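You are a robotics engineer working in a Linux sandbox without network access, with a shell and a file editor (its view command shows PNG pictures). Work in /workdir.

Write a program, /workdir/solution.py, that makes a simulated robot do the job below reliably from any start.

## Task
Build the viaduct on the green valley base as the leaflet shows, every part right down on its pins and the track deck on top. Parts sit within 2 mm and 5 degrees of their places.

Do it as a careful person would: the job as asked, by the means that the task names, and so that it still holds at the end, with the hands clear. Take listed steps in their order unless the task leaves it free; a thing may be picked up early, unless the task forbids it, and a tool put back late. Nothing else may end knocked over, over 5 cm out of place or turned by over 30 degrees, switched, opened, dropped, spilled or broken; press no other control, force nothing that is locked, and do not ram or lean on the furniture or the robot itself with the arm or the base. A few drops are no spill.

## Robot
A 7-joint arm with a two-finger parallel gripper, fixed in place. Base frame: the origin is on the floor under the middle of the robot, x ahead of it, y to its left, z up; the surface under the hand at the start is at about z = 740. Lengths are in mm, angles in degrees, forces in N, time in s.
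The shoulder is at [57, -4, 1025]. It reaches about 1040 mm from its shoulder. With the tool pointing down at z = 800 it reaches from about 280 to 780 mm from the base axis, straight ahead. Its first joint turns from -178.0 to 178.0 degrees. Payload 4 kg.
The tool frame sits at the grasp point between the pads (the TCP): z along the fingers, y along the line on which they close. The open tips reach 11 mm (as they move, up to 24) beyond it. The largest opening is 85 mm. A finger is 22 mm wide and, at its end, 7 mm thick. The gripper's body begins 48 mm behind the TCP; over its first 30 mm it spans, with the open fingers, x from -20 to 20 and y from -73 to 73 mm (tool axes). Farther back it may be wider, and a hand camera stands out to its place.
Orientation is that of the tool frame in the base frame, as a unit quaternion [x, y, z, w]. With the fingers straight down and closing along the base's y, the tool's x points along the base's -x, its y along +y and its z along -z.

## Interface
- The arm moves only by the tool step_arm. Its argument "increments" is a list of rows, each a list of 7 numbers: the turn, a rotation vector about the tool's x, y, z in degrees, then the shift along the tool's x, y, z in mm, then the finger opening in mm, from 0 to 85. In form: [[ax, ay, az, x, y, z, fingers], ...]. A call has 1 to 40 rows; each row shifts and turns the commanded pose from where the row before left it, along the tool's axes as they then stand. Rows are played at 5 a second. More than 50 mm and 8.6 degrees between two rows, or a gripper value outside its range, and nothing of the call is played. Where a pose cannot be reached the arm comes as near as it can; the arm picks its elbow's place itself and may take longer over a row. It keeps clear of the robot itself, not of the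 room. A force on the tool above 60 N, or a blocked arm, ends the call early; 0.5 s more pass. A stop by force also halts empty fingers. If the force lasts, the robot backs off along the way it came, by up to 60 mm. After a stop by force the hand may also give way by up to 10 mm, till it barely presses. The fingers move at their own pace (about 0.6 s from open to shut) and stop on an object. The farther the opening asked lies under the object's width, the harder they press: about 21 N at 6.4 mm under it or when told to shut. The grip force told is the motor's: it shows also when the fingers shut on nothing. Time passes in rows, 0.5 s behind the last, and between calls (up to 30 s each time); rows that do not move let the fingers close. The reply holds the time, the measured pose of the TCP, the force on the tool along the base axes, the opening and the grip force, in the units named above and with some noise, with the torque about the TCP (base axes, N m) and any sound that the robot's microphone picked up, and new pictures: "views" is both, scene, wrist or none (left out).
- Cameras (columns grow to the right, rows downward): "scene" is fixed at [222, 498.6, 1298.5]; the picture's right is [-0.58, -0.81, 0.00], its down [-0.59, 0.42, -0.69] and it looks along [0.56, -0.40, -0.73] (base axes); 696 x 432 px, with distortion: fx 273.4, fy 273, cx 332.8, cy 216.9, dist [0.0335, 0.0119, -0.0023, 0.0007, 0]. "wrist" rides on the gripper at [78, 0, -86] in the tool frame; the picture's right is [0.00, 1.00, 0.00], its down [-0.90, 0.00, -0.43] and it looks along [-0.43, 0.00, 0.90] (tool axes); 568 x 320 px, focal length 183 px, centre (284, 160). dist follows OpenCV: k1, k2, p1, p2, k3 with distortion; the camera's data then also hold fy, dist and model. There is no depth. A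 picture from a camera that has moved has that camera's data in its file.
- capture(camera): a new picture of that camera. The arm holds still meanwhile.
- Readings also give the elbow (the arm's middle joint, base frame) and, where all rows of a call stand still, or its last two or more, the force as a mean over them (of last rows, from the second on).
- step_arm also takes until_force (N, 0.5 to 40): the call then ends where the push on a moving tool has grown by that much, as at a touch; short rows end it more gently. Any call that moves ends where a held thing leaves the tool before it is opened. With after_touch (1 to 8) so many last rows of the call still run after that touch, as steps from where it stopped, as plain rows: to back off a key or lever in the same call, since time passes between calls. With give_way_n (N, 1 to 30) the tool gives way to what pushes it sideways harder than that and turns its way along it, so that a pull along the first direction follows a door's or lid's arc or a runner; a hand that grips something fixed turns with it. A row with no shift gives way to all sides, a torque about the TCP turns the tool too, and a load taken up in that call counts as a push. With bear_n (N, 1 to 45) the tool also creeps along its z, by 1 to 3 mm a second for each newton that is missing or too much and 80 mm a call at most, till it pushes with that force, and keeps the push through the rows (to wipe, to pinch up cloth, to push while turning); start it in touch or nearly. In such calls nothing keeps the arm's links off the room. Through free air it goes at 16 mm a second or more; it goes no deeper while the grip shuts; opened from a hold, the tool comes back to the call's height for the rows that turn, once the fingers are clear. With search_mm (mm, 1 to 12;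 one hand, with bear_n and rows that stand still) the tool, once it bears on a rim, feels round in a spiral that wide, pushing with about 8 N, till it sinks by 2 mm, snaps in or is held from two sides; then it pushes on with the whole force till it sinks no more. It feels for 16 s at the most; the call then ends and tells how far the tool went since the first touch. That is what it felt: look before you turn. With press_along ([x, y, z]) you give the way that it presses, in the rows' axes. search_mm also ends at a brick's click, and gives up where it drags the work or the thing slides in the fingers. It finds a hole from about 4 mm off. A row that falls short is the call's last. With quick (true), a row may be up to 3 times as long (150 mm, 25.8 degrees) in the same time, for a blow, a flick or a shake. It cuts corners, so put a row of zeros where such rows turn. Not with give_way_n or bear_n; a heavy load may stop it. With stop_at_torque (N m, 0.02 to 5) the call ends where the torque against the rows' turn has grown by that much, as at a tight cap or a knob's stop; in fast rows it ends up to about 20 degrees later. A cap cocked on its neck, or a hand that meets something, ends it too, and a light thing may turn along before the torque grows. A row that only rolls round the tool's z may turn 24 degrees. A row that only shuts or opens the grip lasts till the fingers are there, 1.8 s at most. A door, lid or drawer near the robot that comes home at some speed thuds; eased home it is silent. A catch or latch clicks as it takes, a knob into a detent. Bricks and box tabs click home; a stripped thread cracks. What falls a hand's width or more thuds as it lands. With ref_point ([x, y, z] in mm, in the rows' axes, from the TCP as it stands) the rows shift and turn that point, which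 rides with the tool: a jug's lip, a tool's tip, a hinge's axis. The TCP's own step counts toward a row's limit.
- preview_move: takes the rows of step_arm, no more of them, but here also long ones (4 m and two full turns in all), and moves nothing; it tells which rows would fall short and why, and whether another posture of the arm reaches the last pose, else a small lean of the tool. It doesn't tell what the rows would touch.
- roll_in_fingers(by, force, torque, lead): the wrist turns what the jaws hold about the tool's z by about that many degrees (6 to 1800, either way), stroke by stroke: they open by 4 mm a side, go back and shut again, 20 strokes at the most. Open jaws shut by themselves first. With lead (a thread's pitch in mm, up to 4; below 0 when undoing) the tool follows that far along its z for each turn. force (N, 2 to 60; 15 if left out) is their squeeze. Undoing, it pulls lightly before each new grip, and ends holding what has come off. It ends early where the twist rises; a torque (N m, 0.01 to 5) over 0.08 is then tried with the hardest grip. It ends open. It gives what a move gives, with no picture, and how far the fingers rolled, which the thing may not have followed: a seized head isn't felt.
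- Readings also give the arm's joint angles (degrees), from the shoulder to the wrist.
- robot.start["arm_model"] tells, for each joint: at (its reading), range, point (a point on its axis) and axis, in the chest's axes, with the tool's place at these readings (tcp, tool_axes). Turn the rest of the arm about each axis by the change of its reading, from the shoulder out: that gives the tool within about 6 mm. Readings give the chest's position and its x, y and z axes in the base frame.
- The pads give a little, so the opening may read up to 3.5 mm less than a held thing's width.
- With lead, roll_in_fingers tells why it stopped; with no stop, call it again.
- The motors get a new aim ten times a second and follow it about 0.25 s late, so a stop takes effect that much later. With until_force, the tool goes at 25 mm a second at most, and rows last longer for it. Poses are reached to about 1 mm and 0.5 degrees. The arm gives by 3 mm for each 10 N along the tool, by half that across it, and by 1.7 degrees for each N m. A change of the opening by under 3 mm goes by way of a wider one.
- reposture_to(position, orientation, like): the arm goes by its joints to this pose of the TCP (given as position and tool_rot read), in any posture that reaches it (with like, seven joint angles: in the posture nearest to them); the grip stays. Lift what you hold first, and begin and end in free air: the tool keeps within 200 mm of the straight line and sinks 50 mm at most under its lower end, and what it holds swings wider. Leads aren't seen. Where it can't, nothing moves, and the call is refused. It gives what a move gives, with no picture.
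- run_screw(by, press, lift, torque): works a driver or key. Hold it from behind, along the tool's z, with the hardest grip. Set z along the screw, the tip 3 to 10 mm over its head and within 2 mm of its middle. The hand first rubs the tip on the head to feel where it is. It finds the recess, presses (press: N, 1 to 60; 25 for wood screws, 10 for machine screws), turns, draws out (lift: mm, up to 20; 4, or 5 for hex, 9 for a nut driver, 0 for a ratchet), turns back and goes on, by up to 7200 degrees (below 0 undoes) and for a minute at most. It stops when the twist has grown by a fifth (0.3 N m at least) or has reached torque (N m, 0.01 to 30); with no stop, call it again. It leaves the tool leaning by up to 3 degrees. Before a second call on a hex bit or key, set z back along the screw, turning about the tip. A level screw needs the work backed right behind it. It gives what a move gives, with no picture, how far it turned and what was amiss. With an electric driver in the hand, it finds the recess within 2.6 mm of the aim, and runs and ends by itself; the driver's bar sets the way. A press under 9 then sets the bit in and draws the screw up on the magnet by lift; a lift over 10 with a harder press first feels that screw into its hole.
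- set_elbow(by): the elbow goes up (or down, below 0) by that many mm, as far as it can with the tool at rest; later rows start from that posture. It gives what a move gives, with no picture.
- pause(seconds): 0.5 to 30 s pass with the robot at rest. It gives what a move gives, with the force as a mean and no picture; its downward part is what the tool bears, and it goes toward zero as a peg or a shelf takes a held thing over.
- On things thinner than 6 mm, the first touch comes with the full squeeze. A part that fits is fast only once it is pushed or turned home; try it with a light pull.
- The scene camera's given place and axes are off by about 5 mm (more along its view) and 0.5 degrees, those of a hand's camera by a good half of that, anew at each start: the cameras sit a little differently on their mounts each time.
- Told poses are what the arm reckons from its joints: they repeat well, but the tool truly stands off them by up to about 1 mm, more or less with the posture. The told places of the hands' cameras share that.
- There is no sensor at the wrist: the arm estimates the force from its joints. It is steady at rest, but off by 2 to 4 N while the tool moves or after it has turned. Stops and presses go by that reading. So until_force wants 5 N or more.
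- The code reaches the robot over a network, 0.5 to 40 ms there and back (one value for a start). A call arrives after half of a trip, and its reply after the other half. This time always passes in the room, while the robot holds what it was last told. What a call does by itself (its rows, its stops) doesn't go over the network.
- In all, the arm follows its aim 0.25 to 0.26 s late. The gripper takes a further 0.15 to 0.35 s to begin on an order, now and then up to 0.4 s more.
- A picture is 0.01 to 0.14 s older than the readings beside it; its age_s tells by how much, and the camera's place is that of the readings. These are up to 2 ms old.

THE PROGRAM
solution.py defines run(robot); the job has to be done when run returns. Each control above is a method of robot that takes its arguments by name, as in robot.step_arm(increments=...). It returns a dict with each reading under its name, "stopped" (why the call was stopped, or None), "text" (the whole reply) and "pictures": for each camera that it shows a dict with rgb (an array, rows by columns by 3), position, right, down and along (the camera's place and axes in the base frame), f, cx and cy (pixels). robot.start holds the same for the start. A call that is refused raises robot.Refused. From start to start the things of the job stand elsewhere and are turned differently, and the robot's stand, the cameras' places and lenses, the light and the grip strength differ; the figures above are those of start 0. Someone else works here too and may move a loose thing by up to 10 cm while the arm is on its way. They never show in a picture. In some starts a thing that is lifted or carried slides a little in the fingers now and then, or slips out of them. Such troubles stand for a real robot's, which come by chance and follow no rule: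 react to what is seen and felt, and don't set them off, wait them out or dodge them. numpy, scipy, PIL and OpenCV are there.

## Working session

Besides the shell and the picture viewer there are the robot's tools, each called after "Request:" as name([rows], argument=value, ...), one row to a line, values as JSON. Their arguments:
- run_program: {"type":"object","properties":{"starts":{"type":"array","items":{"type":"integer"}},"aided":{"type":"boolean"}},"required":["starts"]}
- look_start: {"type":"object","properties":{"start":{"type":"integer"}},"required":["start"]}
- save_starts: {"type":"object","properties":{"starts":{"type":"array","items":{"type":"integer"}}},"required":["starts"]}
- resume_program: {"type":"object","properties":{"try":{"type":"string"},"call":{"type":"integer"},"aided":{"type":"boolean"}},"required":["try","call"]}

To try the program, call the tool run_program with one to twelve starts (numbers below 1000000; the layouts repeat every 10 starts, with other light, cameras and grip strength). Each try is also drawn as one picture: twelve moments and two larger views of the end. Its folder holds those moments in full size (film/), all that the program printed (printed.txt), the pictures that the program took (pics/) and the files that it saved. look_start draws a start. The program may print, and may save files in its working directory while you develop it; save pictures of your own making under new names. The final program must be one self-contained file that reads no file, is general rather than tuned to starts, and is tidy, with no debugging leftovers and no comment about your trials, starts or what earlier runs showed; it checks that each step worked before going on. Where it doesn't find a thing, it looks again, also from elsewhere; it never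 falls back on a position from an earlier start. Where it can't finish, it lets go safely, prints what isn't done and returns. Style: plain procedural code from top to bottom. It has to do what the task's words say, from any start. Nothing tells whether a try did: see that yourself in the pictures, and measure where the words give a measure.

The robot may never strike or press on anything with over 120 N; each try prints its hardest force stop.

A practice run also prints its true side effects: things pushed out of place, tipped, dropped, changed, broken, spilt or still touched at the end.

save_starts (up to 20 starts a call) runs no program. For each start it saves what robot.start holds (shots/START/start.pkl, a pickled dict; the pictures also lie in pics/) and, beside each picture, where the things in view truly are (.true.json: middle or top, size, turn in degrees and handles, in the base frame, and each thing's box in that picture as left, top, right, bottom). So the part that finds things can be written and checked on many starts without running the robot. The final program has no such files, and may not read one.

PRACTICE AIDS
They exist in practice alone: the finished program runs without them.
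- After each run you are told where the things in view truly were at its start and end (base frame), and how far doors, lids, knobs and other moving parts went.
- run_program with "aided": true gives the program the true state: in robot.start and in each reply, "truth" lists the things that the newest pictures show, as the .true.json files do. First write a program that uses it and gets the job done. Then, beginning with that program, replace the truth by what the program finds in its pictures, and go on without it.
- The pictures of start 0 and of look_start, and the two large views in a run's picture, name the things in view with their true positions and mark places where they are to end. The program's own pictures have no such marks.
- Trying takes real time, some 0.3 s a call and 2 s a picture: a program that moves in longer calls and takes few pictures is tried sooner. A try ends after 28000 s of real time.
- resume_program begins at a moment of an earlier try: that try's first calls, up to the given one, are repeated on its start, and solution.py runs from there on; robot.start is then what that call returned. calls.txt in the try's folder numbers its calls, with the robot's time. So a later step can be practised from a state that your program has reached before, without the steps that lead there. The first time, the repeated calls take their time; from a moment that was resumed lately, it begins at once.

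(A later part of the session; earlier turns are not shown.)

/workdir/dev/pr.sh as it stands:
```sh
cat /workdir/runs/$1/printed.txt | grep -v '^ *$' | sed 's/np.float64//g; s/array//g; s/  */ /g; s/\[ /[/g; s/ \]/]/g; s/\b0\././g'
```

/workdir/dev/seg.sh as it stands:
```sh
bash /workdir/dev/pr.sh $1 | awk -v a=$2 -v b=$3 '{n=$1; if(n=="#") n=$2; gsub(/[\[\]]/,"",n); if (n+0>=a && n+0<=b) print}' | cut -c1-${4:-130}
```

```bash
cd /workdir; bash dev/seg.sh 017_start40 366 470 120 | grep -v " look"; bash dev/pr.sh 017_start40 | grep -v "Not done" | tail -5| cut -c1-120; echo; bash dev/seg.sh 017_start45 685 830 110 | grep -v "True\| look" | head -30; echo;  bash dev/seg.sh 017_start47 44 200 120 | grep -v " look\|hand\|slide"
```

```text
[366] seated? pier [-.56 -.32 . . . -.84] True .75 .63
[366] STEP ('tall pier', 0) fit ('tall pier', ([663., -215.]), ([., ., 1.]), (.3))
[369] GONE tall pier [662.95 -215.2 771.2] .27
[369] NO PICK
[380] searched 5 [] [('tall pier', ([649.15, -244.35, 749.2]), ([-1., ., .]), (.74))]
[380] STEP ('tall pier', 0) park ('tall pier', ([649., -244.]), ([-1., ., .]), (.7))
[387] grip 31.9 32.0
[392] parked 1.67
[406] searched 5 [] [('tall pier', ([448.86, 161.95, 749.2]), ([1., ., .]), (.74))]
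[406] STEP ('tall pier', 0) park ('tall pier', ([449., 162.]), ([1., ., .]), (3.1))
[413] grip 31.9 32.0
[415] NO WAY
[415] NO WAY
[418] parked 1.4
[432] searched 5 [] [('tall pier', ([449.47, 162. , 749.2]), ([1., ., .]), (.73))]
[432] STEP ('tall pier', 0) park ('tall pier', ([449., 162.]), ([1., ., .]), (3.1))
[439] grip 31.9 32.0
[441] NO WAY
[441] NO WAY
[444] parked 1.4
[458] searched 5 [] [('tall pier', ([448.96, 161.42, 749.2]), ([1., ., .]), (.74))]
[458] STEP ('tall pier', 0) park ('tall pier', ([449., 161.]), ([1., ., .]), (3.1))
[465] grip 31.9 32.0
[467] NO WAY
[467] NO WAY
[470] parked 1.5
[699] grip 31.9 32.0
[701] NO WAY
[701] NO WAY
[704] parked 1.5
real 1509 cpu 240 pics 202

# 685 step_arm 1334.5 None {'heard': 'thud'}
[685] TESTDROP girder [43. -3. 164.]
[686] SLIPPED [767.1 .6 902.8]
[689] seated? girder [.41 -1.1 . . . -.22] False .26 .04
[706] seated? girder [-2.83 6.53 -4.94 5.45 1.72 1.24] False .23 .0
[717] CHECK 4
[734] searched 5 [] [('girder', ([724.79, 10.38, 759.8]), ([., ., -1.]), (.63))]
[734] STEP ('girder', 45) fit ('girder', ([670., 223.]), ([., ., 1.]), (2.2))
[741] grip 22.8 23.2
[747] slide .0 .62 .59
[747] hand [.28 -.3 -.01] .71
[750] lowered [. .] -.78 [-.64 -.19 -.78 .3 -.07 .16] [.8, 2.2, 1.3]
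[755] STEP ('girder', 135) park ('girder', ([725., 10.]), ([., ., -1.]), (4.8))
[765] grip 23.1 23.2
[767] NO WAY
[767] NO WAY
[767] NO WAY
[767] NO WAY
[767] NO WAY
[767] NO WAY
[767] NO WAY
[767] NO WAY
[767] NO WAY
[767] NO WAY
[772] parked 1.7
[788] searched 5 [] [('girder', ([852.87, 2.66, 751.4]), ([., 1., .]), (.71))]
[788] STEP ('girder', 135) None None
[817] surveyed 14 [] [('girder', ([852.92, 2.57, 751.4]), ([., 1., .]), (.72))]
[817] STEP ('girder', 135) None None

[44] TESTDROP abutment [-185. -1. 158.]
[45] SLIPPED [770.1 176.3 898.3]
[48] seated? abutment [-1.12 .55 . . . .06] False .14 .0
[64] seated? abutment [7.22 6.25 8.16 .68 -1.36 -.38] False .21 .0
[74] CHECK 4
[86] searched 5 ['abutment'] [('deck', ([563.43, -27.36, 748.3]), ([., ., 1.]), (.64))]
[96] searched 5 ['abutment'] [('deck', ([563.43, -27.36, 748.3]), ([., ., 1.]), (.64))]
[124] surveyed 14 ['abutment'] [('deck', ([563.43, -27.36, 748.3]), ([., ., 1.]), (.64))]
[124] STEP ('abutment', -190) fit ('abutment', ([463., 13.]), ([., ., 1.]), (1.1))
[131] grip 40.0 40.0
[138] lowered [. .] .7 [. .18 .7 .04 .09 -.07] [-1.7, -1.3, 6.4]
[142] seated? abutment [-.09 -.05 . . . .03] True .78 .78
[171] surveyed 14 ['abutment'] [('deck', ([563.43, -27.36, 748.3]), ([., ., 1.]), (.64))]
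[171] STEP ('abutment', 190) None None
[200] surveyed 14 [] [('abutment', ([840.8 , -170.26, 758.8]), ([., -1., .]), (.46))]
[200] STEP ('abutment', 190) shove ('cap', ([770., -255.]), ([., ., 1.]), (1.6))
```

```bash
cd /workdir && cat build.sh && bash build.sh && wc -l src/*.py solution.py && ls && ls dev
```

```text
cd /workdir; cat src/s*.py > dev/sol.py
if [ "$1" = final ]; then grep -v '# DBG' dev/sol.py > solution.py; else cat dev/sol.py dev/wrap.py $1 > solution.py; fi
python3 -m py_compile solution.py
   266 src/s1_shapes.py
    90 src/s2_arm.py
   199 src/s3_move.py
   227 src/s4_camera.py
   153 src/s5_fit.py
   130 src/s6_survey.py
   180 src/s7_find.py
   298 src/s8_plan.py
   458 src/s9_run.py
  2034 solution.py
  4035 total
__pycache__
build.sh
dev
pics
runs
shots
solution.py
src
start0
tmp
cal0.py
calls.py
col0.py
drops.py
ds.py
ed.py
explib.py
fit0.py
fitb.py
geo.py
hand0.py
m0.py
mkx.py
mont.py
off.py
pics.py
pr.sh
seg.sh
sol.py
st.py
t1.py
t10.py
t11.py
t12.py
t13.py
t14.py
t15.py
t16.py
t17.py
t18.py
t19.py
t2.py
t20.py
t21.py
t22.py
t23.py
t24.py
t25.py
t26.py
t27.py
t3.py
t4.py
t5.py
t6.py
t7.py
t8.py
t9.py
wrap.py
x.py
x1.py
x2.py
xd.py
```

```bash
cd /workdir && cat src/s1_shapes.py src/s2_arm.py src/s3_move.py
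```

```text
"""Builds the viaduct on the valley base, in the order of the leaflet.

The hand camera is calibrated on the grain of the table. The base and the parts are found by
fitting their known shapes to pictures. Each part is looked at closely, picked up, measured in the
fingers, lowered on its pins by feel and checked. Lengths are in mm and angles in degrees; a pose is
a 4 x 4 matrix in the robot's base frame.
"""
import itertools

import cv2
import numpy as np
from scipy import ndimage
from scipy.optimize import differential_evolution, least_squares
from scipy.spatial import ConvexHull
from scipy.spatial.transform import Rotation


# ---------------------------------------------------------------- poses

UP = np.array([0.0, 0.0, 1.0])


def pose(position=(0, 0, 0), turn=(0, 0, 0)):
    """The pose with that position and rotation vector."""
    result = np.eye(4)
    result[:3, :3] = cv2.Rodrigues(np.radians(np.array(turn, float)))[0]
    result[:3, 3] = position
    return result


def flat_pose(x, y, z, yaw=0.0):
    return pose((x, y, z), (0, 0, yaw))


def inverse(frame):
    return np.linalg.inv(frame)


def moved(frame, points):
    return np.asarray(points) @ frame[:3, :3].T + frame[:3, 3]


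def raised(frame, height):
    return pose((0, 0, height)) @ frame


def turned_about(frame, point, turn):
    return pose(point, turn) @ pose(-np.asarray(point)) @ frame


def turn_of(frame):
    return Rotation.from_matrix(frame[:3, :3]).as_rotvec(degrees=True)


def heading(vector):
    return np.degrees(np.arctan2(vector[1], vector[0]))


def length(vector):
    return np.linalg.norm(vector, axis=-1)


def unit(vector):
    return vector / np.maximum(length(vector), 1e-9)[..., None]


def angle_between(a, b):
    return np.degrees(np.arccos(np.clip(unit(a) @ unit(b), -1, 1)))


def lattice(*axes):
    """All combinations of the values along the axes, one to a row."""
    return np.stack(np.meshgrid(*axes, indexing="ij"), -1).reshape(-1, len(axes)).astype(float)


def around(span, step):
    """Values from -span to span, with zero among them, at most a step apart."""
    return np.linspace(-span, span, 2 * int(np.ceil(span / step)) + 1)


# ---------------------------------------------------------------- shapes

def solid(corners, is_pin=False):
    """A convex body: its corners and its outward face planes."""
    corners = np.array(corners, float)
    planes = ConvexHull(corners).equations
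    first = np.unique(planes.round(4) + 0.0, axis=0, return_index=True)[1]
    return {"corners": corners, "planes": planes[first], "is_pin": is_pin}


def block(xs, ys, zs):
    return solid(list(itertools.product(xs, ys, zs)))


def pin(x, y, z, radius, height):
    rings = ((radius, 0), (radius, height - radius * 0.9), (1.0, height))
    angles = np.arange(8) * np.pi / 4
    return solid([(x + r * np.cos(a), y + r * np.sin(a), z + h) for r, h in rings for a in angles],
                 is_pin=True)


def depth_outside(body, points):
    """For each point, how far it lies outside the body's planes (below 0: inside)."""
    return (points @ body["planes"][:, :3].T + body["planes"][:, 3]).max(-1)


def inside_any(bodies, points):
    result = np.zeros(len(points), bool)
    for body in bodies:
        result |= depth_outside(body, points) < 0
    return result


def edge_pieces(bodies, piece_length):
    """The edges in short pieces: rows of middle, half vector, both face normals and a pin flag."""
    pieces = []
    for body in bodies:
        corners, planes = body["corners"], body["planes"]
        others = [other for other in bodies if other is not body]
        on_face = np.abs(corners @ planes[:, :3].T + planes[:, 3]) < 1e-3
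        for i, j in itertools.combinations(range(len(planes)), 2):
            ends = corners[on_face[:, i] & on_face[:, j]]
            if len(ends) < 2:
                continue
            count = int(np.ceil(length(ends[1] - ends[0]) / piece_length))
            half = (ends[1] - ends[0]) / count / 2
            a, b = planes[i, :3], planes[j, :3]
            beside = 0.1 * unit(np.array([b - 2 * a, a - 2 * b, a + b]))
            for k in range(count):
                middle = ends[0] + half * (2 * k + 1)
                filled = inside_any(others, middle + beside)
                is_seam = (filled[0] or filled[1]) and not filled[2]
                if not is_seam:
                    pieces.append([*middle, *half, *a, *b, body["is_pin"]])
    return np.array(pieces)


def skin_points(bodies, spacing):
    """Points that cover the faces of the bodies, corners and edges included."""
    points = []
    for body in bodies:
        for a, b, c in body["corners"][ConvexHull(body["corners"]).simplices]:
            count = int(np.ceil(max(length(a - b), length(b - c), length(c - a)) / spacing))
            steps = lattice(range(count + 1), range(count + 1))
            steps = steps[steps.sum(1) <= count] / count
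            points.append(a + steps @ [b - a, c - a])
    points = np.concatenate(points)
    first = np.unique(np.round(points / (0.7 * spacing)), axis=0, return_index=True)[1]
    return np.concatenate([points[first]] + [body["corners"] for body in bodies])


def resting_poses(corners, middle):
    """The ways in which a body can lie on the plane z = 0, the upright one first."""
    planes = solid(corners)["planes"]
    rests = []
    for plane in planes[np.argsort(planes[:, 2])]:
        height = -plane[:3] @ middle - plane[3]
        slants = length(np.cross(planes[:, :3], plane[:3]))
        depths = -planes @ [*middle + height * plane[:3], 1]
        if (depths[slants > 1e-3] / slants[slants > 1e-3]).min() > 0.1 * height:
            axis = unit(np.cross(UP, plane[:3]) + (1e-6, 0, 0))
            rests.append(pose((0, 0, height), axis * angle_between(plane[:3], -UP)) @ pose(-middle))
    return rests


def shape(bodies, colour, grip_axes=(), piece_length=7.0):
    """A part of the kit. Its origin is the middle of its underside; x runs along the viaduct."""
    bulk = np.concatenate([body["corners"] for body in bodies if not body["is_pin"]])
    corners = np.concatenate([body["corners"] for body in bodies])
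    middle = (bulk.min(0) + bulk.max(0)) / 2
    return {"bodies": bodies, "colour": colour, "grip_axes": grip_axes, "corners": corners,
            "size": np.ptp(bulk, axis=0), "middle": middle, "rests": resting_poses(corners, middle),
            "edges": edge_pieces(bodies, piece_length), "skin": skin_points(bodies, piece_length)}


def pin_pair(x, z):
    return [pin(x, y, z, 2.5, 8.2) for y in (-9, 9)]


def pier_shape(height):
    return shape([block((-9, 9), (-16, 16), (0, height))] + pin_pair(0, height), "stone", (0, 1))


def channel(half_length, outer, inner, bottom, floor, top):
    xs = (-half_length, half_length)
    return [block(xs, (-outer, outer), (bottom, floor)),
            block(xs, (inner, outer), (floor, top)), block(xs, (-outer, -inner), (floor, top))]


FOOTING_OUTLINE = ((-13, -19), (0, -28), (13, -19), (13, 19), (0, 28), (-13, 19))
VALLEY_X = (-216, -167, -110, -70, -42, 42, 70, 110, 167, 216)
VALLEY_Z = (60, 60, 36, 36, 12, 12, 24, 24, 60, 60)
VALLEY_HALF_WIDTH = 48
RIVER_HALF_WIDTH = 42


def valley_shape():
    slices = [solid([(VALLEY_X[k], y, z) for k in (i, i + 1) for z in (0, VALLEY_Z[k])
                     for y in (-VALLEY_HALF_WIDTH, VALLEY_HALF_WIDTH)])
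              for i in range(len(VALLEY_X) - 1)]
    pins = [body for x in (-192, -90, 0, 90, 192)
            for body in pin_pair(x, np.interp(x, VALLEY_X, VALLEY_Z))]
    valley = shape(slices + pins, "green", piece_length=10.0)
    banks = [[x, y, min(VALLEY_Z), 0, 4, 0, *UP, *UP, 0]
             for x in (-RIVER_HALF_WIDTH, RIVER_HALF_WIDTH) for y in range(-44, 45, 8)]
    valley["edges"] = np.concatenate([valley["edges"], banks])
    return valley


SHAPES = {
    "base": valley_shape(),
    "abutment": shape([block((-20, 20), (-19, 19), (0, 40)), block((-9.4, 20), (-19, 19), (40, 59)),
                       pin(-16, 0, 40, 2, 5)], "stone", (0, 1)),
    "footing": shape([solid([(x, y, z) for x, y in FOOTING_OUTLINE for z in (0, 14)])]
                     + pin_pair(0, 14), "grey", (0,)),
    "short pier": pier_shape(38),
    "medium pier": pier_shape(50),
    "tall pier": pier_shape(62),
    "cap": shape([block((-12, 12), (-19, 19), (0, 12)), pin(-6, 0, 12, 2, 5), pin(6, 0, 12, 2, 5)],
                 "grey", (0, 1)),
    "girder": shape(channel(44.4, 11.6, 8.55, 0, 6, 16), "red", (1,)),
    "deck": shape(channel(179.8, 14.6, 12.6, 7, 10, 17) + [block((-179.8, 179.8), (-8, 8), (0, 7))],
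                  "part", (1,), piece_length=12.0),
}

# The leaflet: each part with its place on the base (x, z, yaw), in building order.
LEAFLET = [
    ("abutment", -190, 60, 180), ("abutment", 190, 60, 0),
    ("footing", -90, 36, 0), ("footing", 0, 12, 0), ("footing", 90, 24, 0),
    ("short pier", -90, 50, 0), ("tall pier", 0, 26, 0), ("medium pier", 90, 38, 0),
    ("cap", -90, 88, 0), ("cap", 0, 88, 0), ("cap", 90, 88, 0),
    ("girder", -135, 100, 0), ("girder", -45, 100, 0), ("girder", 45, 100, 0),
    ("girder", 135, 100, 0),
    ("deck", 0, 109, 0),
]


def tip_reach(opening):
    """How far the finger tips stand beyond the TCP; the fingers swing on links."""
    return np.sqrt(57.15 ** 2 - (opening / 2 - 4.9) ** 2) - 32.0


def hand_bodies(opening):
    """The two fingers and the rest of the hand, as convex bodies in the tool frame."""
    tip, y = tip_reach(opening), opening / 2

    def pair(half_width, *outline):
        return [solid([(x, side * b, z) for x in (-half_width, half_width) for b, z in outline])
                for side in (-1, 1)]

    fingers = pair(11, (y, tip), (y + 7.5, tip), (y + 12.5, tip - 8), (y + 14, tip - 38),
                   (y, tip - 38))
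    rest = pair(19.5, (y, tip - 45), (y + 14, tip - 45), (22, -92), (5, -92), (5, -82))
    rest += pair(14, (y, tip - 37), (y + 30, tip - 38), (69 + y / 9, -48 - y / 1.5), (60, -96),
                 (25, -100))
    angles = np.arange(12) * np.pi / 6
    rest += [block((-18, 18), (-30, 30), (-100, -53)),
             solid([(r * np.cos(a), r * np.sin(a), z) for a in angles
                    for r, z in ((39, -95), (42, -330))]),
             block((-56, -28), (-20, 20), (-132, -85)),
             solid([(x, b, z) for x, z in ((92, -82), (103, -108), (64, -95), (38, -135))
                    for b in (-22, 22)]),
             block((30, 80), (-47, 47), (-170, -138))]
    return fingers, rest


# ---------------------------------------------------------------- the arm's joints

SHOULDER = np.array([60.0, 0.0, 1025.0])
UPPER_ARM, FOREARM, HAND_LENGTH = 420.8, 314.4, 309.5
JOINT_LIMITS = np.array([175, 126, 175, 145, 175, 117, 175])
FULL_REACH = 728.0
ELBOW_ROOM = 90.0
SWIVELS = np.radians(np.arange(-60, 61, 10))


def tool_pose(position, camera_side, tilt):
    """The hand with its camera toward a heading; a tilt above 0 swings the fingers that way too."""
    return pose(position, (0, 0, camera_side)) @ pose(turn=(0, -tilt, 0)) @ pose(turn=(180, 0, 0))


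def wrist_of(tool):
    return tool[:3, 3] - HAND_LENGTH * tool[:3, 2]


def arm_at(joints):
    """The tool's pose and the elbow's place at these joint angles."""
    q = joints
    elbow = (pose(SHOULDER, (0, 0, q[0])) @ pose(turn=(0, q[1], 0))
             @ pose((0, 0, UPPER_ARM), (0, 0, -q[2])))
    tool = (elbow @ pose(turn=(0, q[3], 0)) @ pose((0, 0, FOREARM), (0, 0, -q[4]))
            @ pose(turn=(0, q[5], 0)) @ pose((0, 0, HAND_LENGTH), (0, 0, 180 - q[6])))
    return tool, elbow[:3, 3]


def postures(tool):
    """Joint angles and elbow places that give this pose, one for each swivel of the elbow."""
    line = wrist_of(tool) - SHOULDER
    span = length(line)
    if not 200 < span < UPPER_ARM + FOREARM:
        return np.zeros((0, 7)), np.zeros((0, 3))
    ahead = line / span
    side = unit(np.cross(UP, ahead))
    along = (span ** 2 + UPPER_ARM ** 2 - FOREARM ** 2) / (2 * span)
    out = np.outer(np.cos(SWIVELS), np.cross(ahead, side)) + np.outer(np.sin(SWIVELS), side)
    upper = (along * ahead + np.sqrt(UPPER_ARM ** 2 - along ** 2) * out) / UPPER_ARM
    fore = (line - UPPER_ARM * upper) / FOREARM
    hand = np.broadcast_to(tool[:3, 2], fore.shape)
    shoulder_axis, elbow_axis = unit(np.cross(UP, upper)), unit(np.cross(upper, fore))
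    wrist_axis = unit(np.cross(fore, hand))

    def roll(a, b, axis):
        return np.arctan2((np.cross(a, b) * axis).sum(-1), (a * b).sum(-1))

    joints = [np.stack([np.arctan2(upper[:, 1], upper[:, 0]), np.arccos(upper[:, 2]),
                        -roll(shoulder_axis, elbow_axis, upper), roll(upper, fore, elbow_axis),
                        -roll(elbow_axis, flip * wrist_axis, fore),
                        roll(fore, hand, flip * wrist_axis),
                        -roll(flip * wrist_axis, -tool[:3, 1], hand)], 1) for flip in (1, -1)]
    return np.degrees(np.concatenate(joints)), np.tile(SHOULDER + UPPER_ARM * upper, (2, 1))


def best_posture(job, tool):
    """The easiest joint angles for a pose and their strain, or None where there are none."""
    joints, elbows = postures(tool)
    if length(wrist_of(tool) - SHOULDER) > FULL_REACH + 1 or not len(joints):
        return None
    room = (JOINT_LIMITS - np.abs(joints)).min(1)
    from_wall = wall_distance(job, elbows)
    strain = (np.tile(SWIVELS, 2) ** 2 + (np.maximum(30 - room, 0) / 25) ** 2
              + 2 * (np.maximum(22 - np.abs(joints[:, 5]), 0) / 15) ** 2
              + (joints[:, 4] / 140) ** 2 + 0.3 * (joints[:, 5] < 0)
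              + (np.maximum(12 - joints[:, 1], 0) / 12) ** 2
              + (np.maximum(190 - from_wall, 0) / 60) ** 2)
    strain[(room < 7) | (from_wall < ELBOW_ROOM + 25) | (np.abs(joints[:, 0]) > 120)] = np.inf
    best = strain.argmin()
    return (joints[best], strain[best]) if np.isfinite(strain[best]) else None


def leaned_into_reach(tool, pivot):
    """The pose, leaned about a point as little as brings it into reach, and that lean."""
    axis = unit(np.cross(wrist_of(tool) - pivot, SHOULDER - pivot))
    far, arm = length(SHOULDER - pivot), length(wrist_of(tool) - pivot)
    widest = np.arccos(np.clip((far ** 2 + arm ** 2 - FULL_REACH ** 2) / (2 * far * arm), -1, 1))
    lean = max(angle_between(wrist_of(tool) - pivot, SHOULDER - pivot) - np.degrees(widest), 0.0)
    return turned_about(tool, pivot, lean * axis), lean


def wall_distance(job, points):
    """How far each point is from the nearest wall or leaflet."""
    distance = np.full(len(points), 1000.0)
    for wall in job["walls"]:
        distance = np.minimum(distance, depth_outside(wall, points))
    return distance


# ---------------------------------------------------------------- obstacles

FAR = 25.0
TALLEST_PART = 70.0


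def bodies_at(bodies, frame):
    back = inverse(frame)
    return [{"corners": moved(frame, body["corners"]), "planes": body["planes"] @ back,
             "is_pin": body["is_pin"]} for body in bodies]


def known_things(job):
    return ([job["base"]] if job["base"] else []) + job["built"] + job["loose"]


def obstacles(job, without=None):
    """All that stands on the table as convex bodies, packed for clearance()."""
    bodies = list(job["clutter"])
    for thing in known_things(job):
        if thing is not without:
            boxed = [block(*zip(b["corners"].min(0), b["corners"].max(0))) if b["is_pin"] else b
                     for b in SHAPES[thing["kind"]]["bodies"]]
            bodies += bodies_at(boxed, thing["pose"])
    return {"low": np.array([body["corners"].min(0) for body in bodies]) - FAR,
            "high": np.array([body["corners"].max(0) for body in bodies]) + FAR,
            "planes": np.array([np.resize(body["planes"], (8, 4)) for body in bodies])}


def clearance(things, points):
    """The least distance of the points from the obstacles, up to FAR."""
    least = FAR
    near = ((things["low"] < points.max(0)) & (things["high"] > points.min(0))).all(1)
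    for planes, high in zip(things["planes"][near], things["high"][near]):
        low_points = points[points[:, 2] < high[2]]
        least = min(least, (planes[:, :3] @ low_points.T + planes[:, 3:]).max(0).min())
    return least


def hand_points(job, opening):
    """Points on the fingers and on the rest of the hand, in the tool frame."""
    key = int(round(opening))
    if key not in job["hand points"]:
        fingers, rest = hand_bodies(key)
        job["hand points"][key] = skin_points(fingers, 5), skin_points(rest, 13)
    return job["hand points"][key]


def hand_room(job, things, tool, opening):
    """The room round the hand; its bulky upper part is given a wider berth than the fingers."""
    fingers, rest = (moved(tool, points) for points in hand_points(job, opening))
    return min(clearance(things, fingers), clearance(things, rest) - 3,
               wall_distance(job, fingers).min() - 3, wall_distance(job, rest).min() - 6,
               rest[:, 2].min() - job["table"] - 5)


# ---------------------------------------------------------------- moving

def take_in(job, reply):
    """Keeps the readings of a reply."""
    job["reply"] = reply
    job["tool"] = pose(reply["position"],
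                       Rotation.from_quat(reply["tool_rot"]).as_rotvec(degrees=True))
    job["opening"] = float(np.clip(reply["gripper_width"], 0, 85))
    return reply


def safe_share(job, goal):
    """How much of the straight way to a pose the tool can go before the elbow nears a wall."""
    elbow, now, then = job["reply"]["elbow"], postures(job["tool"])[1], postures(goal)[1]
    if not (len(now) and len(then)):
        return 1.0
    swivel = length(now - elbow).argmin()
    first, last = wall_distance(job, np.array([elbow, elbow + then[swivel] - now[swivel]]))
    return max(first - ELBOW_ROOM, 0) / (first - last) if last < min(first - 1, ELBOW_ROOM) else 1.0


def slide(job, goal, step=30.0, **options):
    """Moves the tool straight toward a pose."""
    start, share = job["tool"], safe_share(job, goal)
    shift, turn = share * (goal - start)[:3, 3], share * turn_of(inverse(start) @ goal)
    count = int(np.clip(np.ceil(max(length(shift) / step, length(turn) / 5)), 1, 40))
    rows = [[*turn / count, *shift @ (start @ pose(turn=turn * k / count))[:3, :3] / count,
             job["grip"]] for k in range(count)]
    take_in(job, job["robot"].step_arm(increments=np.array(rows).tolist(), **options))


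def set_grip(job, opening):
    job["grip"] = float(opening)
    take_in(job, job["robot"].step_arm(increments=[[0, 0, 0, 0, 0, 0, job["grip"]]] * 2))


def tip_of(tool):
    return moved(tool, (0, 0, 20))


def hover(tool, height):
    above = raised(tool, height)
    return leaned_into_reach(above, tip_of(above))[0]


def nearest_posture(tool, like):
    joints = postures(tool)[0]
    joints = joints[(np.abs(joints) < JOINT_LIMITS - 2).all(1)]
    return joints[length(joints - like).argmin()] if len(joints) else None


def room_at(job, things, tool, headroom=0.0):
    """The room round the hand and what it holds, if they are to stay that far above the table."""
    room, floor = hand_room(job, things, tool, job["opening"]), job["table"] + headroom
    if job["held"]:
        part = moved(tool @ job["in hand"], SHAPES[job["held"]["kind"]]["skin"])
        room = min(room, clearance(things, part), wall_distance(job, part).min(),
                   part[:, 2].min() - floor)
    return min(room, tip_of(tool)[2] - floor - 10)


def swing_is_free(job, things, start, end):
    """Whether the arm can go by its joints from one posture to the other."""
    ends = [arm_at(start)[0], arm_at(end)[0]]
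    a, b = (tool[:3, 3] for tool in ends)
    needed = np.clip(min(room_at(job, things, tool) for tool in ends) - 1, 6, 14)
    count = int(max(length(b - a) / 12, np.abs(end - start).max() / 5)) + 3
    for share in np.linspace(0, 1, count):
        tool, elbow = arm_at(start + share * (end - start))
        strays = length(tool[:3, 3] - a - share * (b - a)) > 150 or tool[2, 3] < min(a[2], b[2]) - 30
        if (strays or wall_distance(job, elbow[None])[0] < ELBOW_ROOM
                or room_at(job, things, tool, TALLEST_PART - 5) < needed):
            return False
    return True


def off_the_walls(job, tool):
    """The pose, shifted level until the hand has room to swing."""
    points = moved(tool, hand_points(job, job["opening"])[1])
    for wall in job["walls"]:
        lack = max(30 - depth_outside(wall, points).min(), 0)
        tool = pose(lack * unit(wall["planes"][0, :3] * (1, 1, 0))) @ tool
    return tool


def routes(job, goal, joints):
    """Ways to a pose, the lowest first: where to rise to, the swings' stops and where to sink from."""
    ahead = heading(job["middle"] - SHOULDER[:2])
    for detour in (False, True):
        for level in job["table"] + np.array([110, 135, 160, 185, 215, 250]):
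            above = [hover(tool, max(level - tool[2, 3], 0)) for tool in (job["tool"], goal)]
            first, last = (off_the_walls(job, tool) for tool in above)
            stops = [(first, nearest_posture(first, job["reply"]["joint angles"])),
                     (last, nearest_posture(last, joints))]
            for end in (first, last) if detour else ():
                side = np.clip(heading(moved(flat_pose(0, 0, 0, -ahead), end[:3, 0])), -155, 155)
                middle = tool_pose([*job["middle"], max(first[2, 3], last[2, 3])], ahead + side, 0)
                stops.insert(-1, (middle, (best_posture(job, middle) or [None])[0]))
            if all(angles is not None for _, angles in stops):
                yield above[0], stops, above[1]


def slide_through(job, poses):
    """Slides along the poses in turn and tells whether nothing stopped the arm."""
    for tool in poses:
        if length(tool[:3, 3] - job["tool"][:3, 3]) > 2:
            slide(job, tool)
            if job["reply"]["stopped"]:
                return False
    return True


def swing(job, tool, joints, halvings=2):
    """Goes to a pose by the joints, in halves if that is refused. Tells whether nothing stopped it."""
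    try:
        reply = job["robot"].reposture_to(
            position=tool[:3, 3].tolist(), like=joints.tolist(),
            orientation=Rotation.from_matrix(tool[:3, :3]).as_quat().tolist())
        return not take_in(job, reply)["stopped"]
    except job["robot"].Refused:
        if not halvings:
            raise
    half_way = (joints + job["reply"]["joint angles"]) / 2
    return (swing(job, arm_at(half_way)[0], half_way, halvings - 1)
            and swing(job, tool, joints, halvings - 1))


def travel(job, goal):
    """Takes the tool over all obstacles to a pose in free air and tells whether it got there."""
    found = best_posture(job, goal)
    things = obstacles(job, job["held"])
    for rise_to, stops, sink_from in routes(job, goal, found[0]) if found else ():
        if all(swing_is_free(job, things, a[1], b[1]) for a, b in zip(stops, stops[1:])):
            try:
                return (slide_through(job, [rise_to, stops[0][0]])
                        and all(swing(job, *stop) for stop in stops[1:])
                        and slide_through(job, [sink_from, goal])
                        and length(job["tool"][:3, 3] - goal[:3, 3]) < 4)
            except job["robot"].Refused:
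                continue
    return False
```

```bash
cd /workdir && cat src/s4_camera.py src/s5_fit.py
```

```text
# ---------------------------------------------------------------- pictures

def project(view, points):
    """Pixel places of points; those behind the camera land far outside the picture."""
    local = (points - view["camera"][:3, 3]) @ view["camera"][:3, :3]
    return local[..., :2] / np.maximum(local[..., 2:], 1e-3) * view["focal"] + view["centre"]


def rays(view, pixels):
    flat = (pixels - view["centre"]) / view["focal"]
    return flat @ view["camera"][:3, :2].T + view["camera"][:3, 2]


def on_level(view, pixels, z):
    """Where the pixels' rays meet a level plane."""
    eye, way = view["camera"][:3, 3], rays(view, pixels)
    return eye + way * (z - eye[2]) / np.minimum(way[..., 2:], -1e-3)


def look_up(image, pixels, outside=0):
    """The image's values at the nearest pixels."""
    u, v = np.moveaxis(np.rint(np.clip(pixels, -9, 9999)).astype(int), -1, 0)
    within = (u >= 0) & (v >= 0) & (u < image.shape[1]) & (v < image.shape[0])
    return np.where(within, image[v * within, u * within], outside)


def from_above(view, image, points, outside=0.0):
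    """The image as it falls on a two-dimensional grid of points."""
    pixels = np.clip(project(view, points), -9, 9999).astype(np.float32)
    return cv2.remap(image.astype(np.float32), pixels, None, cv2.INTER_LINEAR, borderValue=outside)


def outline_mask(view, bodies, frame, margin=0):
    """The pixels that the bodies cover, widened by a margin."""
    mask = np.zeros(view["rgb"].shape[:2], np.uint8)
    for body in bodies:
        corners = moved(frame, body["corners"])
        depth = (corners - view["camera"][:3, 3]) @ view["camera"][:3, 2] - 8
        cuts = [corners[i] + (corners[j] - corners[i]) * depth[i] / (depth[i] - depth[j])
                for i in np.flatnonzero(depth > 0) for j in np.flatnonzero(depth <= 0)]
        if (depth > 0).any():
            pixels = project(view, np.array([*corners[depth > 0], *cuts]))
            cv2.fillConvexPoly(mask, cv2.convexHull(np.rint(pixels).astype(np.int32)), 1)
    return cv2.dilate(mask, np.ones((2 * margin + 1,) * 2, np.uint8)) > 0


def ramp(values, zero, one):
    return np.clip((values - zero) / (one - zero), 0, 1)


def tones(rgb):
    """Lightness, redness and yellowness, all logarithmic: light and colour cast only shift them."""
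    red, green, blue = np.moveaxis(np.log(cv2.GaussianBlur(rgb, (0, 0), 0.8) + 2), -1, 0)
    return np.stack([(red + green + blue) / 3, red - green, green - blue], -1)


def wood_tone(view, tone, table):
    """The tone of the table top, which is the large yellowish area within the arm's reach."""
    pixels = lattice(range(0, tone.shape[1], 4), range(0, tone.shape[0], 4))
    places = on_level(view, pixels, table)
    u, v = pixels.astype(int).T
    samples = tone[v, u]
    likely = (view["clear"][v, u] & (length(places[:, :2]) < 900) & (samples[:, 0] > 3.9)
              & (samples[:, 1] > -0.06) & (samples[:, 1] < 0.3))
    samples = samples[likely] if likely.sum() > 50 else samples
    yellow = np.percentile(samples[:, 2], 88)
    return np.median(samples[np.abs(samples[:, 2] - yellow + 0.03) < 0.08], 0)


def sort_colours(job, view, wood=None):
    """Gives each pixel its likeness, from 0 to 1, to each of the kit's colours."""
    tone = tones(view["rgb"])
    wood = wood_tone(view, tone, job["table"]) if wood is None else wood.copy()
    woody = view["clear"] & (length(tone[..., 1:] - wood[1:]) < 0.05)
    if woody.sum() > 2000:
        wood[0] = np.percentile(tone[woody, 0], 60)
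    light, red, yellow = np.moveaxis(tone - wood, -1, 0)
    green = ramp(red, -0.10, -0.17) * ramp(yellow, 0.0, 0.12)
    neutral = ramp(red, 0.25, 0.15) * ramp(red, -0.28, -0.18) * (1 - green)
    dull = ramp(yellow + 1.2 * red + 0.27 * np.clip(light, -1.25, 0), -0.12, -0.19)
    pale = ramp(yellow + 0.08 * np.clip(light, -1, 0), -0.09, -0.15)
    colours = {"green": green,
               "blue": ramp(red, -0.22, -0.35) * ramp(yellow, -0.12, -0.22),
               "red": ramp(red, 0.2, 0.36),
               "grey": neutral * pale * ramp(light, -1.5, -1.1),
               "stone": neutral * dull * ramp(light, 0.12, -0.02)}
    colours["part"] = np.max([colours["red"], neutral * dull, pale * ramp(red, -0.3, -0.2),
                              ramp(red - yellow, 0.12, 0.2)], axis=0)
    colours["thing"] = np.max([*colours.values(), dull, ramp(light, -1.0, -1.3)], axis=0)
    colours["not table"] = np.maximum(colours["thing"], ramp(light, -0.4, -0.6))
    view["colours"] = {name: cv2.morphologyEx(image, cv2.MORPH_CLOSE, np.ones((5, 5)))
                       for name, image in colours.items()}
    view["wood"] = wood


def aim_view(job, view):
    """Applies the hand camera's calibration to a view and masks the hand in it."""
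    view["camera"] = view["tool"] @ job["mount"]
    fingers, rest = hand_bodies(view["opening"])
    margin = 2 if job["calibrated"] else 14
    view["clear"] = ~(outline_mask(view, fingers, view["tool"], margin)
                      | outline_mask(view, rest[:5], view["tool"], 2 * margin))


def told_pose(picture):
    axes = np.stack([picture[name] for name in ("right", "down", "along")], 1)
    return pose(picture["position"], Rotation.from_matrix(axes).as_rotvec(degrees=True))


def make_view(job, reply, camera):
    picture = reply["pictures"][camera]
    rgb = np.asarray(picture["rgb"], np.float32)
    view = {"tool": job["tool"], "camera": told_pose(picture), "opening": job["opening"], "rgb": rgb,
            "focal": np.array([picture["f"], picture.get("fy", picture["f"])]),
            "centre": np.array([picture["cx"], picture["cy"]])}
    if "dist" in picture:
        lens = np.diag([*view["focal"], 1.0])
        lens[:2, 2] = view["centre"]
        view["rgb"] = cv2.undistort(rgb, lens, np.asarray(picture["dist"], float))
    view["clear"] = view["rgb"].max(-1) > 0
    if camera == "wrist":
        aim_view(job, view)
    sort_colours(job, view, job["wood"] if camera == "wrist" else None)
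    return view


def snap(job, camera="wrist"):
    """Lets the arm come to rest and takes a picture."""
    reply = job["robot"].step_arm(increments=[[0, 0, 0, 0, 0, 0, job["grip"]]], views=camera)
    return make_view(job, take_in(job, reply), camera)


def vantage(job, target, camera_side, tilt, distance):
    """The tool pose that shows a point at that distance, clear of the fingers."""
    tool = tool_pose((0, 0, 0), camera_side, tilt)
    seen = moved(tool @ job["mount"], distance * unit(np.array([0, -0.15, 1])))
    return pose(target - seen) @ tool


def look_at(job, target, camera_side, tilt, distance):
    """Takes a picture of a point from as near the wished vantage as the arm can get."""
    things = obstacles(job, job["held"])
    changes = lattice(around(100, 20), around(40, 10), (0, 30, 60))
    tried = 0
    for turn, nod, back in changes[np.argsort(length(changes / (30, 15, 40)), kind="stable")]:
        tool = vantage(job, target, camera_side + turn, tilt + nod, distance + back)
        found = best_posture(job, tool)
        if found and found[1] < 2.5 and room_at(job, things, tool) > 15:
            if travel(job, tool):
                return [snap(job)]
            tried += 1
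            if tried == 3:
                break
    return []


# ---------------------------------------------------------------- calibration

def table_grid(job, xs, ys):
    """A grid of points on the table, laid out along the base."""
    grid = moved(job["front"], lattice(xs, ys, [0])).reshape(len(xs), len(ys), 3)
    grid[..., 2] = job["table"]
    return grid


def grain_matches(job, views):
    """Pixels that show the same spot of wood grain in two views, with their weights."""
    grid = table_grid(job, np.arange(-400, 401), np.arange(-520, 81))
    maps = []
    for view in views:
        flat = from_above(view, np.log(view["rgb"] @ np.float32([0.2, 0.4, 0.4]) + 4), grid)
        eye = view["camera"][:3, 3]
        usable = from_above(view, view["clear"] & (view["colours"]["thing"] < 0.7), grid) > 0.9
        usable &= length(grid - eye) ** 2 / (eye[2] - job["table"]) < 620
        maps.append((cv2.GaussianBlur(flat, (0, 0), 1.2) - cv2.GaussianBlur(flat, (0, 0), 5),
                     cv2.erode(usable.astype(np.uint8), np.ones((55, 55)), borderValue=0)))
    matches = []
    for i, j in itertools.combinations(range(len(views)), 2):
        found = []
        for a, b in np.argwhere((maps[i][1] & maps[j][1])[30:-30:20, 30:-30:20]) * 20 + 30:
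            fit = cv2.matchTemplate(maps[j][0][a - 30:a + 31, b - 30:b + 31],
                                    maps[i][0][a - 18:a + 19, b - 18:b + 19], cv2.TM_CCOEFF_NORMED)
            k, m = np.unravel_index(fit.argmax(), fit.shape)
            if fit[k, m] < 0.7 or min(k, m) == 0 or max(k, m) == 24:
                continue
            c = fit[k - 1:k + 2, m - 1:m + 2].astype(float)
            mixed = (c[2, 2] + c[0, 0] - c[0, 2] - c[2, 0]) / 4
            sharpness = -np.array([[c[2, 1] + c[0, 1] - 2 * c[1, 1], mixed],
                                   [mixed, c[1, 2] + c[1, 0] - 2 * c[1, 1]]])
            if np.linalg.eigvalsh(sharpness)[0] > 0.003:
                slope = np.array([c[2, 1] - c[0, 1], c[1, 2] - c[1, 0]]) / 2
                shift = np.linalg.solve(sharpness, slope) + (k - 12, m - 12)
                axes = job["front"][:3, :2]
                found.append((project(views[i], grid[a, b]),
                              project(views[j], grid[a, b] + axes @ shift),
                              axes @ np.linalg.cholesky(sharpness / 0.15)))
        if found:
            matches.append((i, j, *(np.array(column) for column in zip(*found))))
    return matches


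def calibrate(job, views):
    """Finds how the camera sits on its mount, and the table's height, so that all views agree."""
    values, table, mount = np.zeros(7), job["table"], job["mount"]

    def mismatch(values, matches):
        error = pose(values[:3], values[3:6])
        aimed = [dict(view, camera=view["tool"] @ mount @ error) for view in views]
        z = table + values[6]
        gaps = [np.einsum("ni,nij->nj", on_level(aimed[i], a, z) - on_level(aimed[j], b, z), w)
                for i, j, a, b, w in matches]
        return np.concatenate([gap.ravel() for gap in gaps] + [values / (9, 9, 9, 1, 1, 1, 9)])

    for tolerance in (1.0, 0.3, 0.25):
        matches = grain_matches(job, views)
        as_told = tolerance < 1 and abs(values[6]) < 8
        limits = np.array([30, 30, 30, 5, 5, 5, 0.2 if as_told else 40])
        result = least_squares(mismatch, np.clip(values, -0.9 * limits, 0.9 * limits), args=(matches,),
                               bounds=(-limits, limits), loss="cauchy", f_scale=tolerance)
        values = result.x
        job.update(mount=mount @ pose(values[:3], values[3:6]), table=table + values[6])
        job["calibrated"] = len(result.fun) > 200 and np.median(np.abs(result.fun)) < 0.5
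        for view in views:
            aim_view(job, view)
    return job["calibrated"]


# ---------------------------------------------------------------- fitting shapes to pictures

PROFILE_STEP = 0.5
RESTRAINT = 0.6


def middle_of(thing):
    return moved(thing["pose"], SHAPES[thing["kind"]]["middle"])


def bulk_of(kind):
    return [body for body in SHAPES[kind]["bodies"] if not body["is_pin"]]


def blockers(things):
    """The face planes of the things' bodies, packed for is_hidden()."""
    return np.array([np.resize(body["planes"], (8, 4)) @ inverse(thing["pose"])
                     for thing in things for body in bulk_of(thing["kind"])]).reshape(-1, 8, 4)


def is_hidden(planes, points, eye):
    """For each point, whether one of the bodies lies between it and the eye."""
    at_point = np.einsum("bpk,nk->nbp", planes[..., :3], points) + planes[..., 3] + 0.2
    change = at_point - (planes[..., :3] @ eye + planes[..., 3] + 0.2)
    crossing = at_point / np.where(change == 0, 1e-9, change)
    enters = np.where(change >= 0, crossing, 0).max(2, initial=0)
    leaves = np.where(change < 0, crossing, 1).min(2, initial=1)
    return (enters < leaves).any(1)


def in_sight(view, planes, points):
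    shown = look_up(view["clear"], project(view, points), False)
    shown[shown] = ~is_hidden(planes, points[shown], view["camera"][:3, 3])
    return shown


def seen_edges(view, things, planes):
    """The middles and ends of those edge pieces of the things that a view shows."""
    middles, ends = [], []
    for thing in things:
        edges = SHAPES[thing["kind"]]["edges"]
        to_eye = moved(inverse(thing["pose"]), view["camera"][:3, 3]) - edges[:, :3]
        one, other = ((to_eye * edges[:, k:k + 3]).sum(1) > 0 for k in (6, 9))
        edges = edges[np.where(edges[:, 12] > 0, one ^ other, one | other)]
        middles.append(moved(thing["pose"], edges[:, :3]))
        ends.append(moved(thing["pose"], edges[:, :3] + edges[:, 3:6]))
    middles, ends = np.concatenate(middles), np.concatenate(ends)
    shown = in_sight(view, planes, middles)
    return middles[shown], ends[shown]


def edge_profiles(view, pixels, along, across, steps):
    """Across each piece, step by step: how strong an edge lies there, and exactly where."""
    offsets = PROFILE_STEP * np.arange(-steps - 5, steps + 6)
    line = pixels[:, None] + across[:, None] * offsets[:, None]
    colour = np.mean([cv2.remap(view["rgb"], np.float32(line + share * along[:, None]), None,
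                                cv2.INTER_CUBIC, borderMode=cv2.BORDER_REPLICATE)
                      for share in around(0.8, 0.3)], axis=0)
    level = ndimage.gaussian_filter1d(colour, 6, axis=1) + 6
    change = ndimage.gaussian_filter1d(colour, 1.4, axis=1, order=1) / PROFILE_STEP
    in_light = (change * unit(level)).sum(-1)
    size = np.sqrt(9 * (change ** 2).sum(-1) - 8.5 * in_light ** 2)
    before, after = np.roll(size, 1, 1), np.roll(size, -1, 1)
    is_peak = (size >= before) & (size > after) & look_up(view["clear"], line, False)
    where = offsets + PROFILE_STEP * (after - before) / np.maximum(4 * size - 2 * (before + after), 1e-6)
    strength = is_peak * size ** 2 / (size ** 2 + (0.05 * length(level)) ** 2)
    return strength[:, 5:-5], np.where(is_peak, where, offsets)[:, 5:-5]


def measure_edges(things, planes, views, moves, steps):
    """For all seen edge pieces: weight, shift in pixels for each move, and the edges near by."""
    pivot = middle_of(things[0])
    rows = []
    for view in views:
        middles, ends = seen_edges(view, things, planes)
        if len(middles):
            pixels = project(view, middles)
            along = project(view, ends) - pixels
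            across = unit(along[:, ::-1] * (-1, 1))
            speeds = moves[:, None, :3] + np.cross(np.radians(moves[:, None, 3:]), middles - pivot)
            shifts = ((project(view, middles + speeds / 100) - pixels) * across).sum(-1).T * 100
            rows.append((np.minimum(length(along), 5) / 3, shifts,
                         *edge_profiles(view, pixels, along, across, steps)))
    return [np.concatenate(column) for column in zip(*rows)]


def best_on_grid(weights, shifts, strength):
    """The amounts of the moves, each within -1 and 1, that lay the most pieces on edges."""
    spans = np.minimum(np.abs(shifts).max(0), 15) + 0.01
    spacing = max(0.8, (np.prod(2 * spans + 1) / 4000) ** (1 / len(spans)))
    amounts = lattice(*[around(1, spacing / span) for span in spans])
    near = ndimage.gaussian_filter1d(ndimage.maximum_filter1d(strength, 3, axis=1),
                                     1.2 * spacing, axis=1) * weights[:, None]
    places = PROFILE_STEP * (np.arange(near.shape[1]) - near.shape[1] // 2)
    scores = sum(np.interp(amounts @ shift, places, row, 0, 0) for shift, row in zip(shifts, near))
    return amounts[(scores * (1 - 0.03 * length(amounts))).argmax()]


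def best_near_by(weights, shifts, strength, where, reach, so_far):
    """The further amounts of the moves that lay the pieces best on the nearest edges."""
    nearest = (np.arange(len(where)), (strength * np.exp(-(where / reach) ** 2)).argmax(1))
    amounts = np.zeros(shifts.shape[1])
    for tolerance in reach * np.array([1, 0.6, 0.4, 0.3, 0.3]):
        misses = (shifts @ amounts - where[nearest]) / tolerance
        pull = shifts.T * weights * strength[nearest] / (1 + misses ** 2)
        amounts = np.linalg.solve(pull @ shifts + RESTRAINT * np.eye(len(amounts)),
                                  pull @ where[nearest] - RESTRAINT * so_far)
    return amounts


def fit_edges(things, others, views, moves):
    """Moves the things as one until their edges lie on those in the views.

    Each move is a shift and a turn about the first thing's middle, as large as is to be searched.
    Gives the change of pose, the share of the edges that the pictures bear out, and their amount.
    """
    change, moves, so_far = np.eye(4), np.array(moves, float), 0.0
    for steps, reach in ((30, None), (6, 1.8), (4, 1.2), (4, 1.0)):
        placed = [dict(thing, pose=change @ thing["pose"]) for thing in things]
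        measured = measure_edges(placed, blockers(placed + others), views, moves, steps)
        if not measured or len(measured[0]) < 6:
            return np.eye(4), 0.0, 0.0
        weights, shifts, strength, where = measured
        amounts = best_near_by(*measured, reach, so_far) if reach else best_on_grid(*measured[:3])
        so_far, move = so_far + amounts, amounts @ moves
        change = pose(move[:3]) @ turned_about(change, middle_of(placed[0]), move[3:])
    borne_out = (strength * np.exp(-(where - (shifts @ amounts)[:, None]) ** 2)).max(1)
    return change, np.average(borne_out, weights=weights), weights.sum()


def level_moves(shift, turn):
    return np.diag([shift, shift, 0, 0, 0, turn])[[0, 1, 5]]


def turn_for(thing, shift):
    """The turn that shifts one end of a part by so much against the other."""
    return np.degrees(shift / SHAPES[thing["kind"]]["size"].max())


def colour_share(thing, others, views, unseen=0.0):
    """How much of what the views show of a thing has its colour."""
    shape = SHAPES[thing["kind"]]
    skin = moved(thing["pose"], shape["skin"])
    inner = moved(thing["pose"], shape["middle"]
                  + np.clip(shape["skin"] - shape["middle"], 3 - shape["size"] / 2, shape["size"] / 2 - 3))
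    planes = blockers([thing] + others)
    values = np.concatenate([look_up(view["colours"][shape["colour"]],
                                     project(view, inner[in_sight(view, planes, skin)]))
                             for view in views
                             if length(view["camera"][:3, 3] - middle_of(thing)) < 450] + [[]])
    return values.mean() if len(values) > 0.2 * len(skin) else unseen
```

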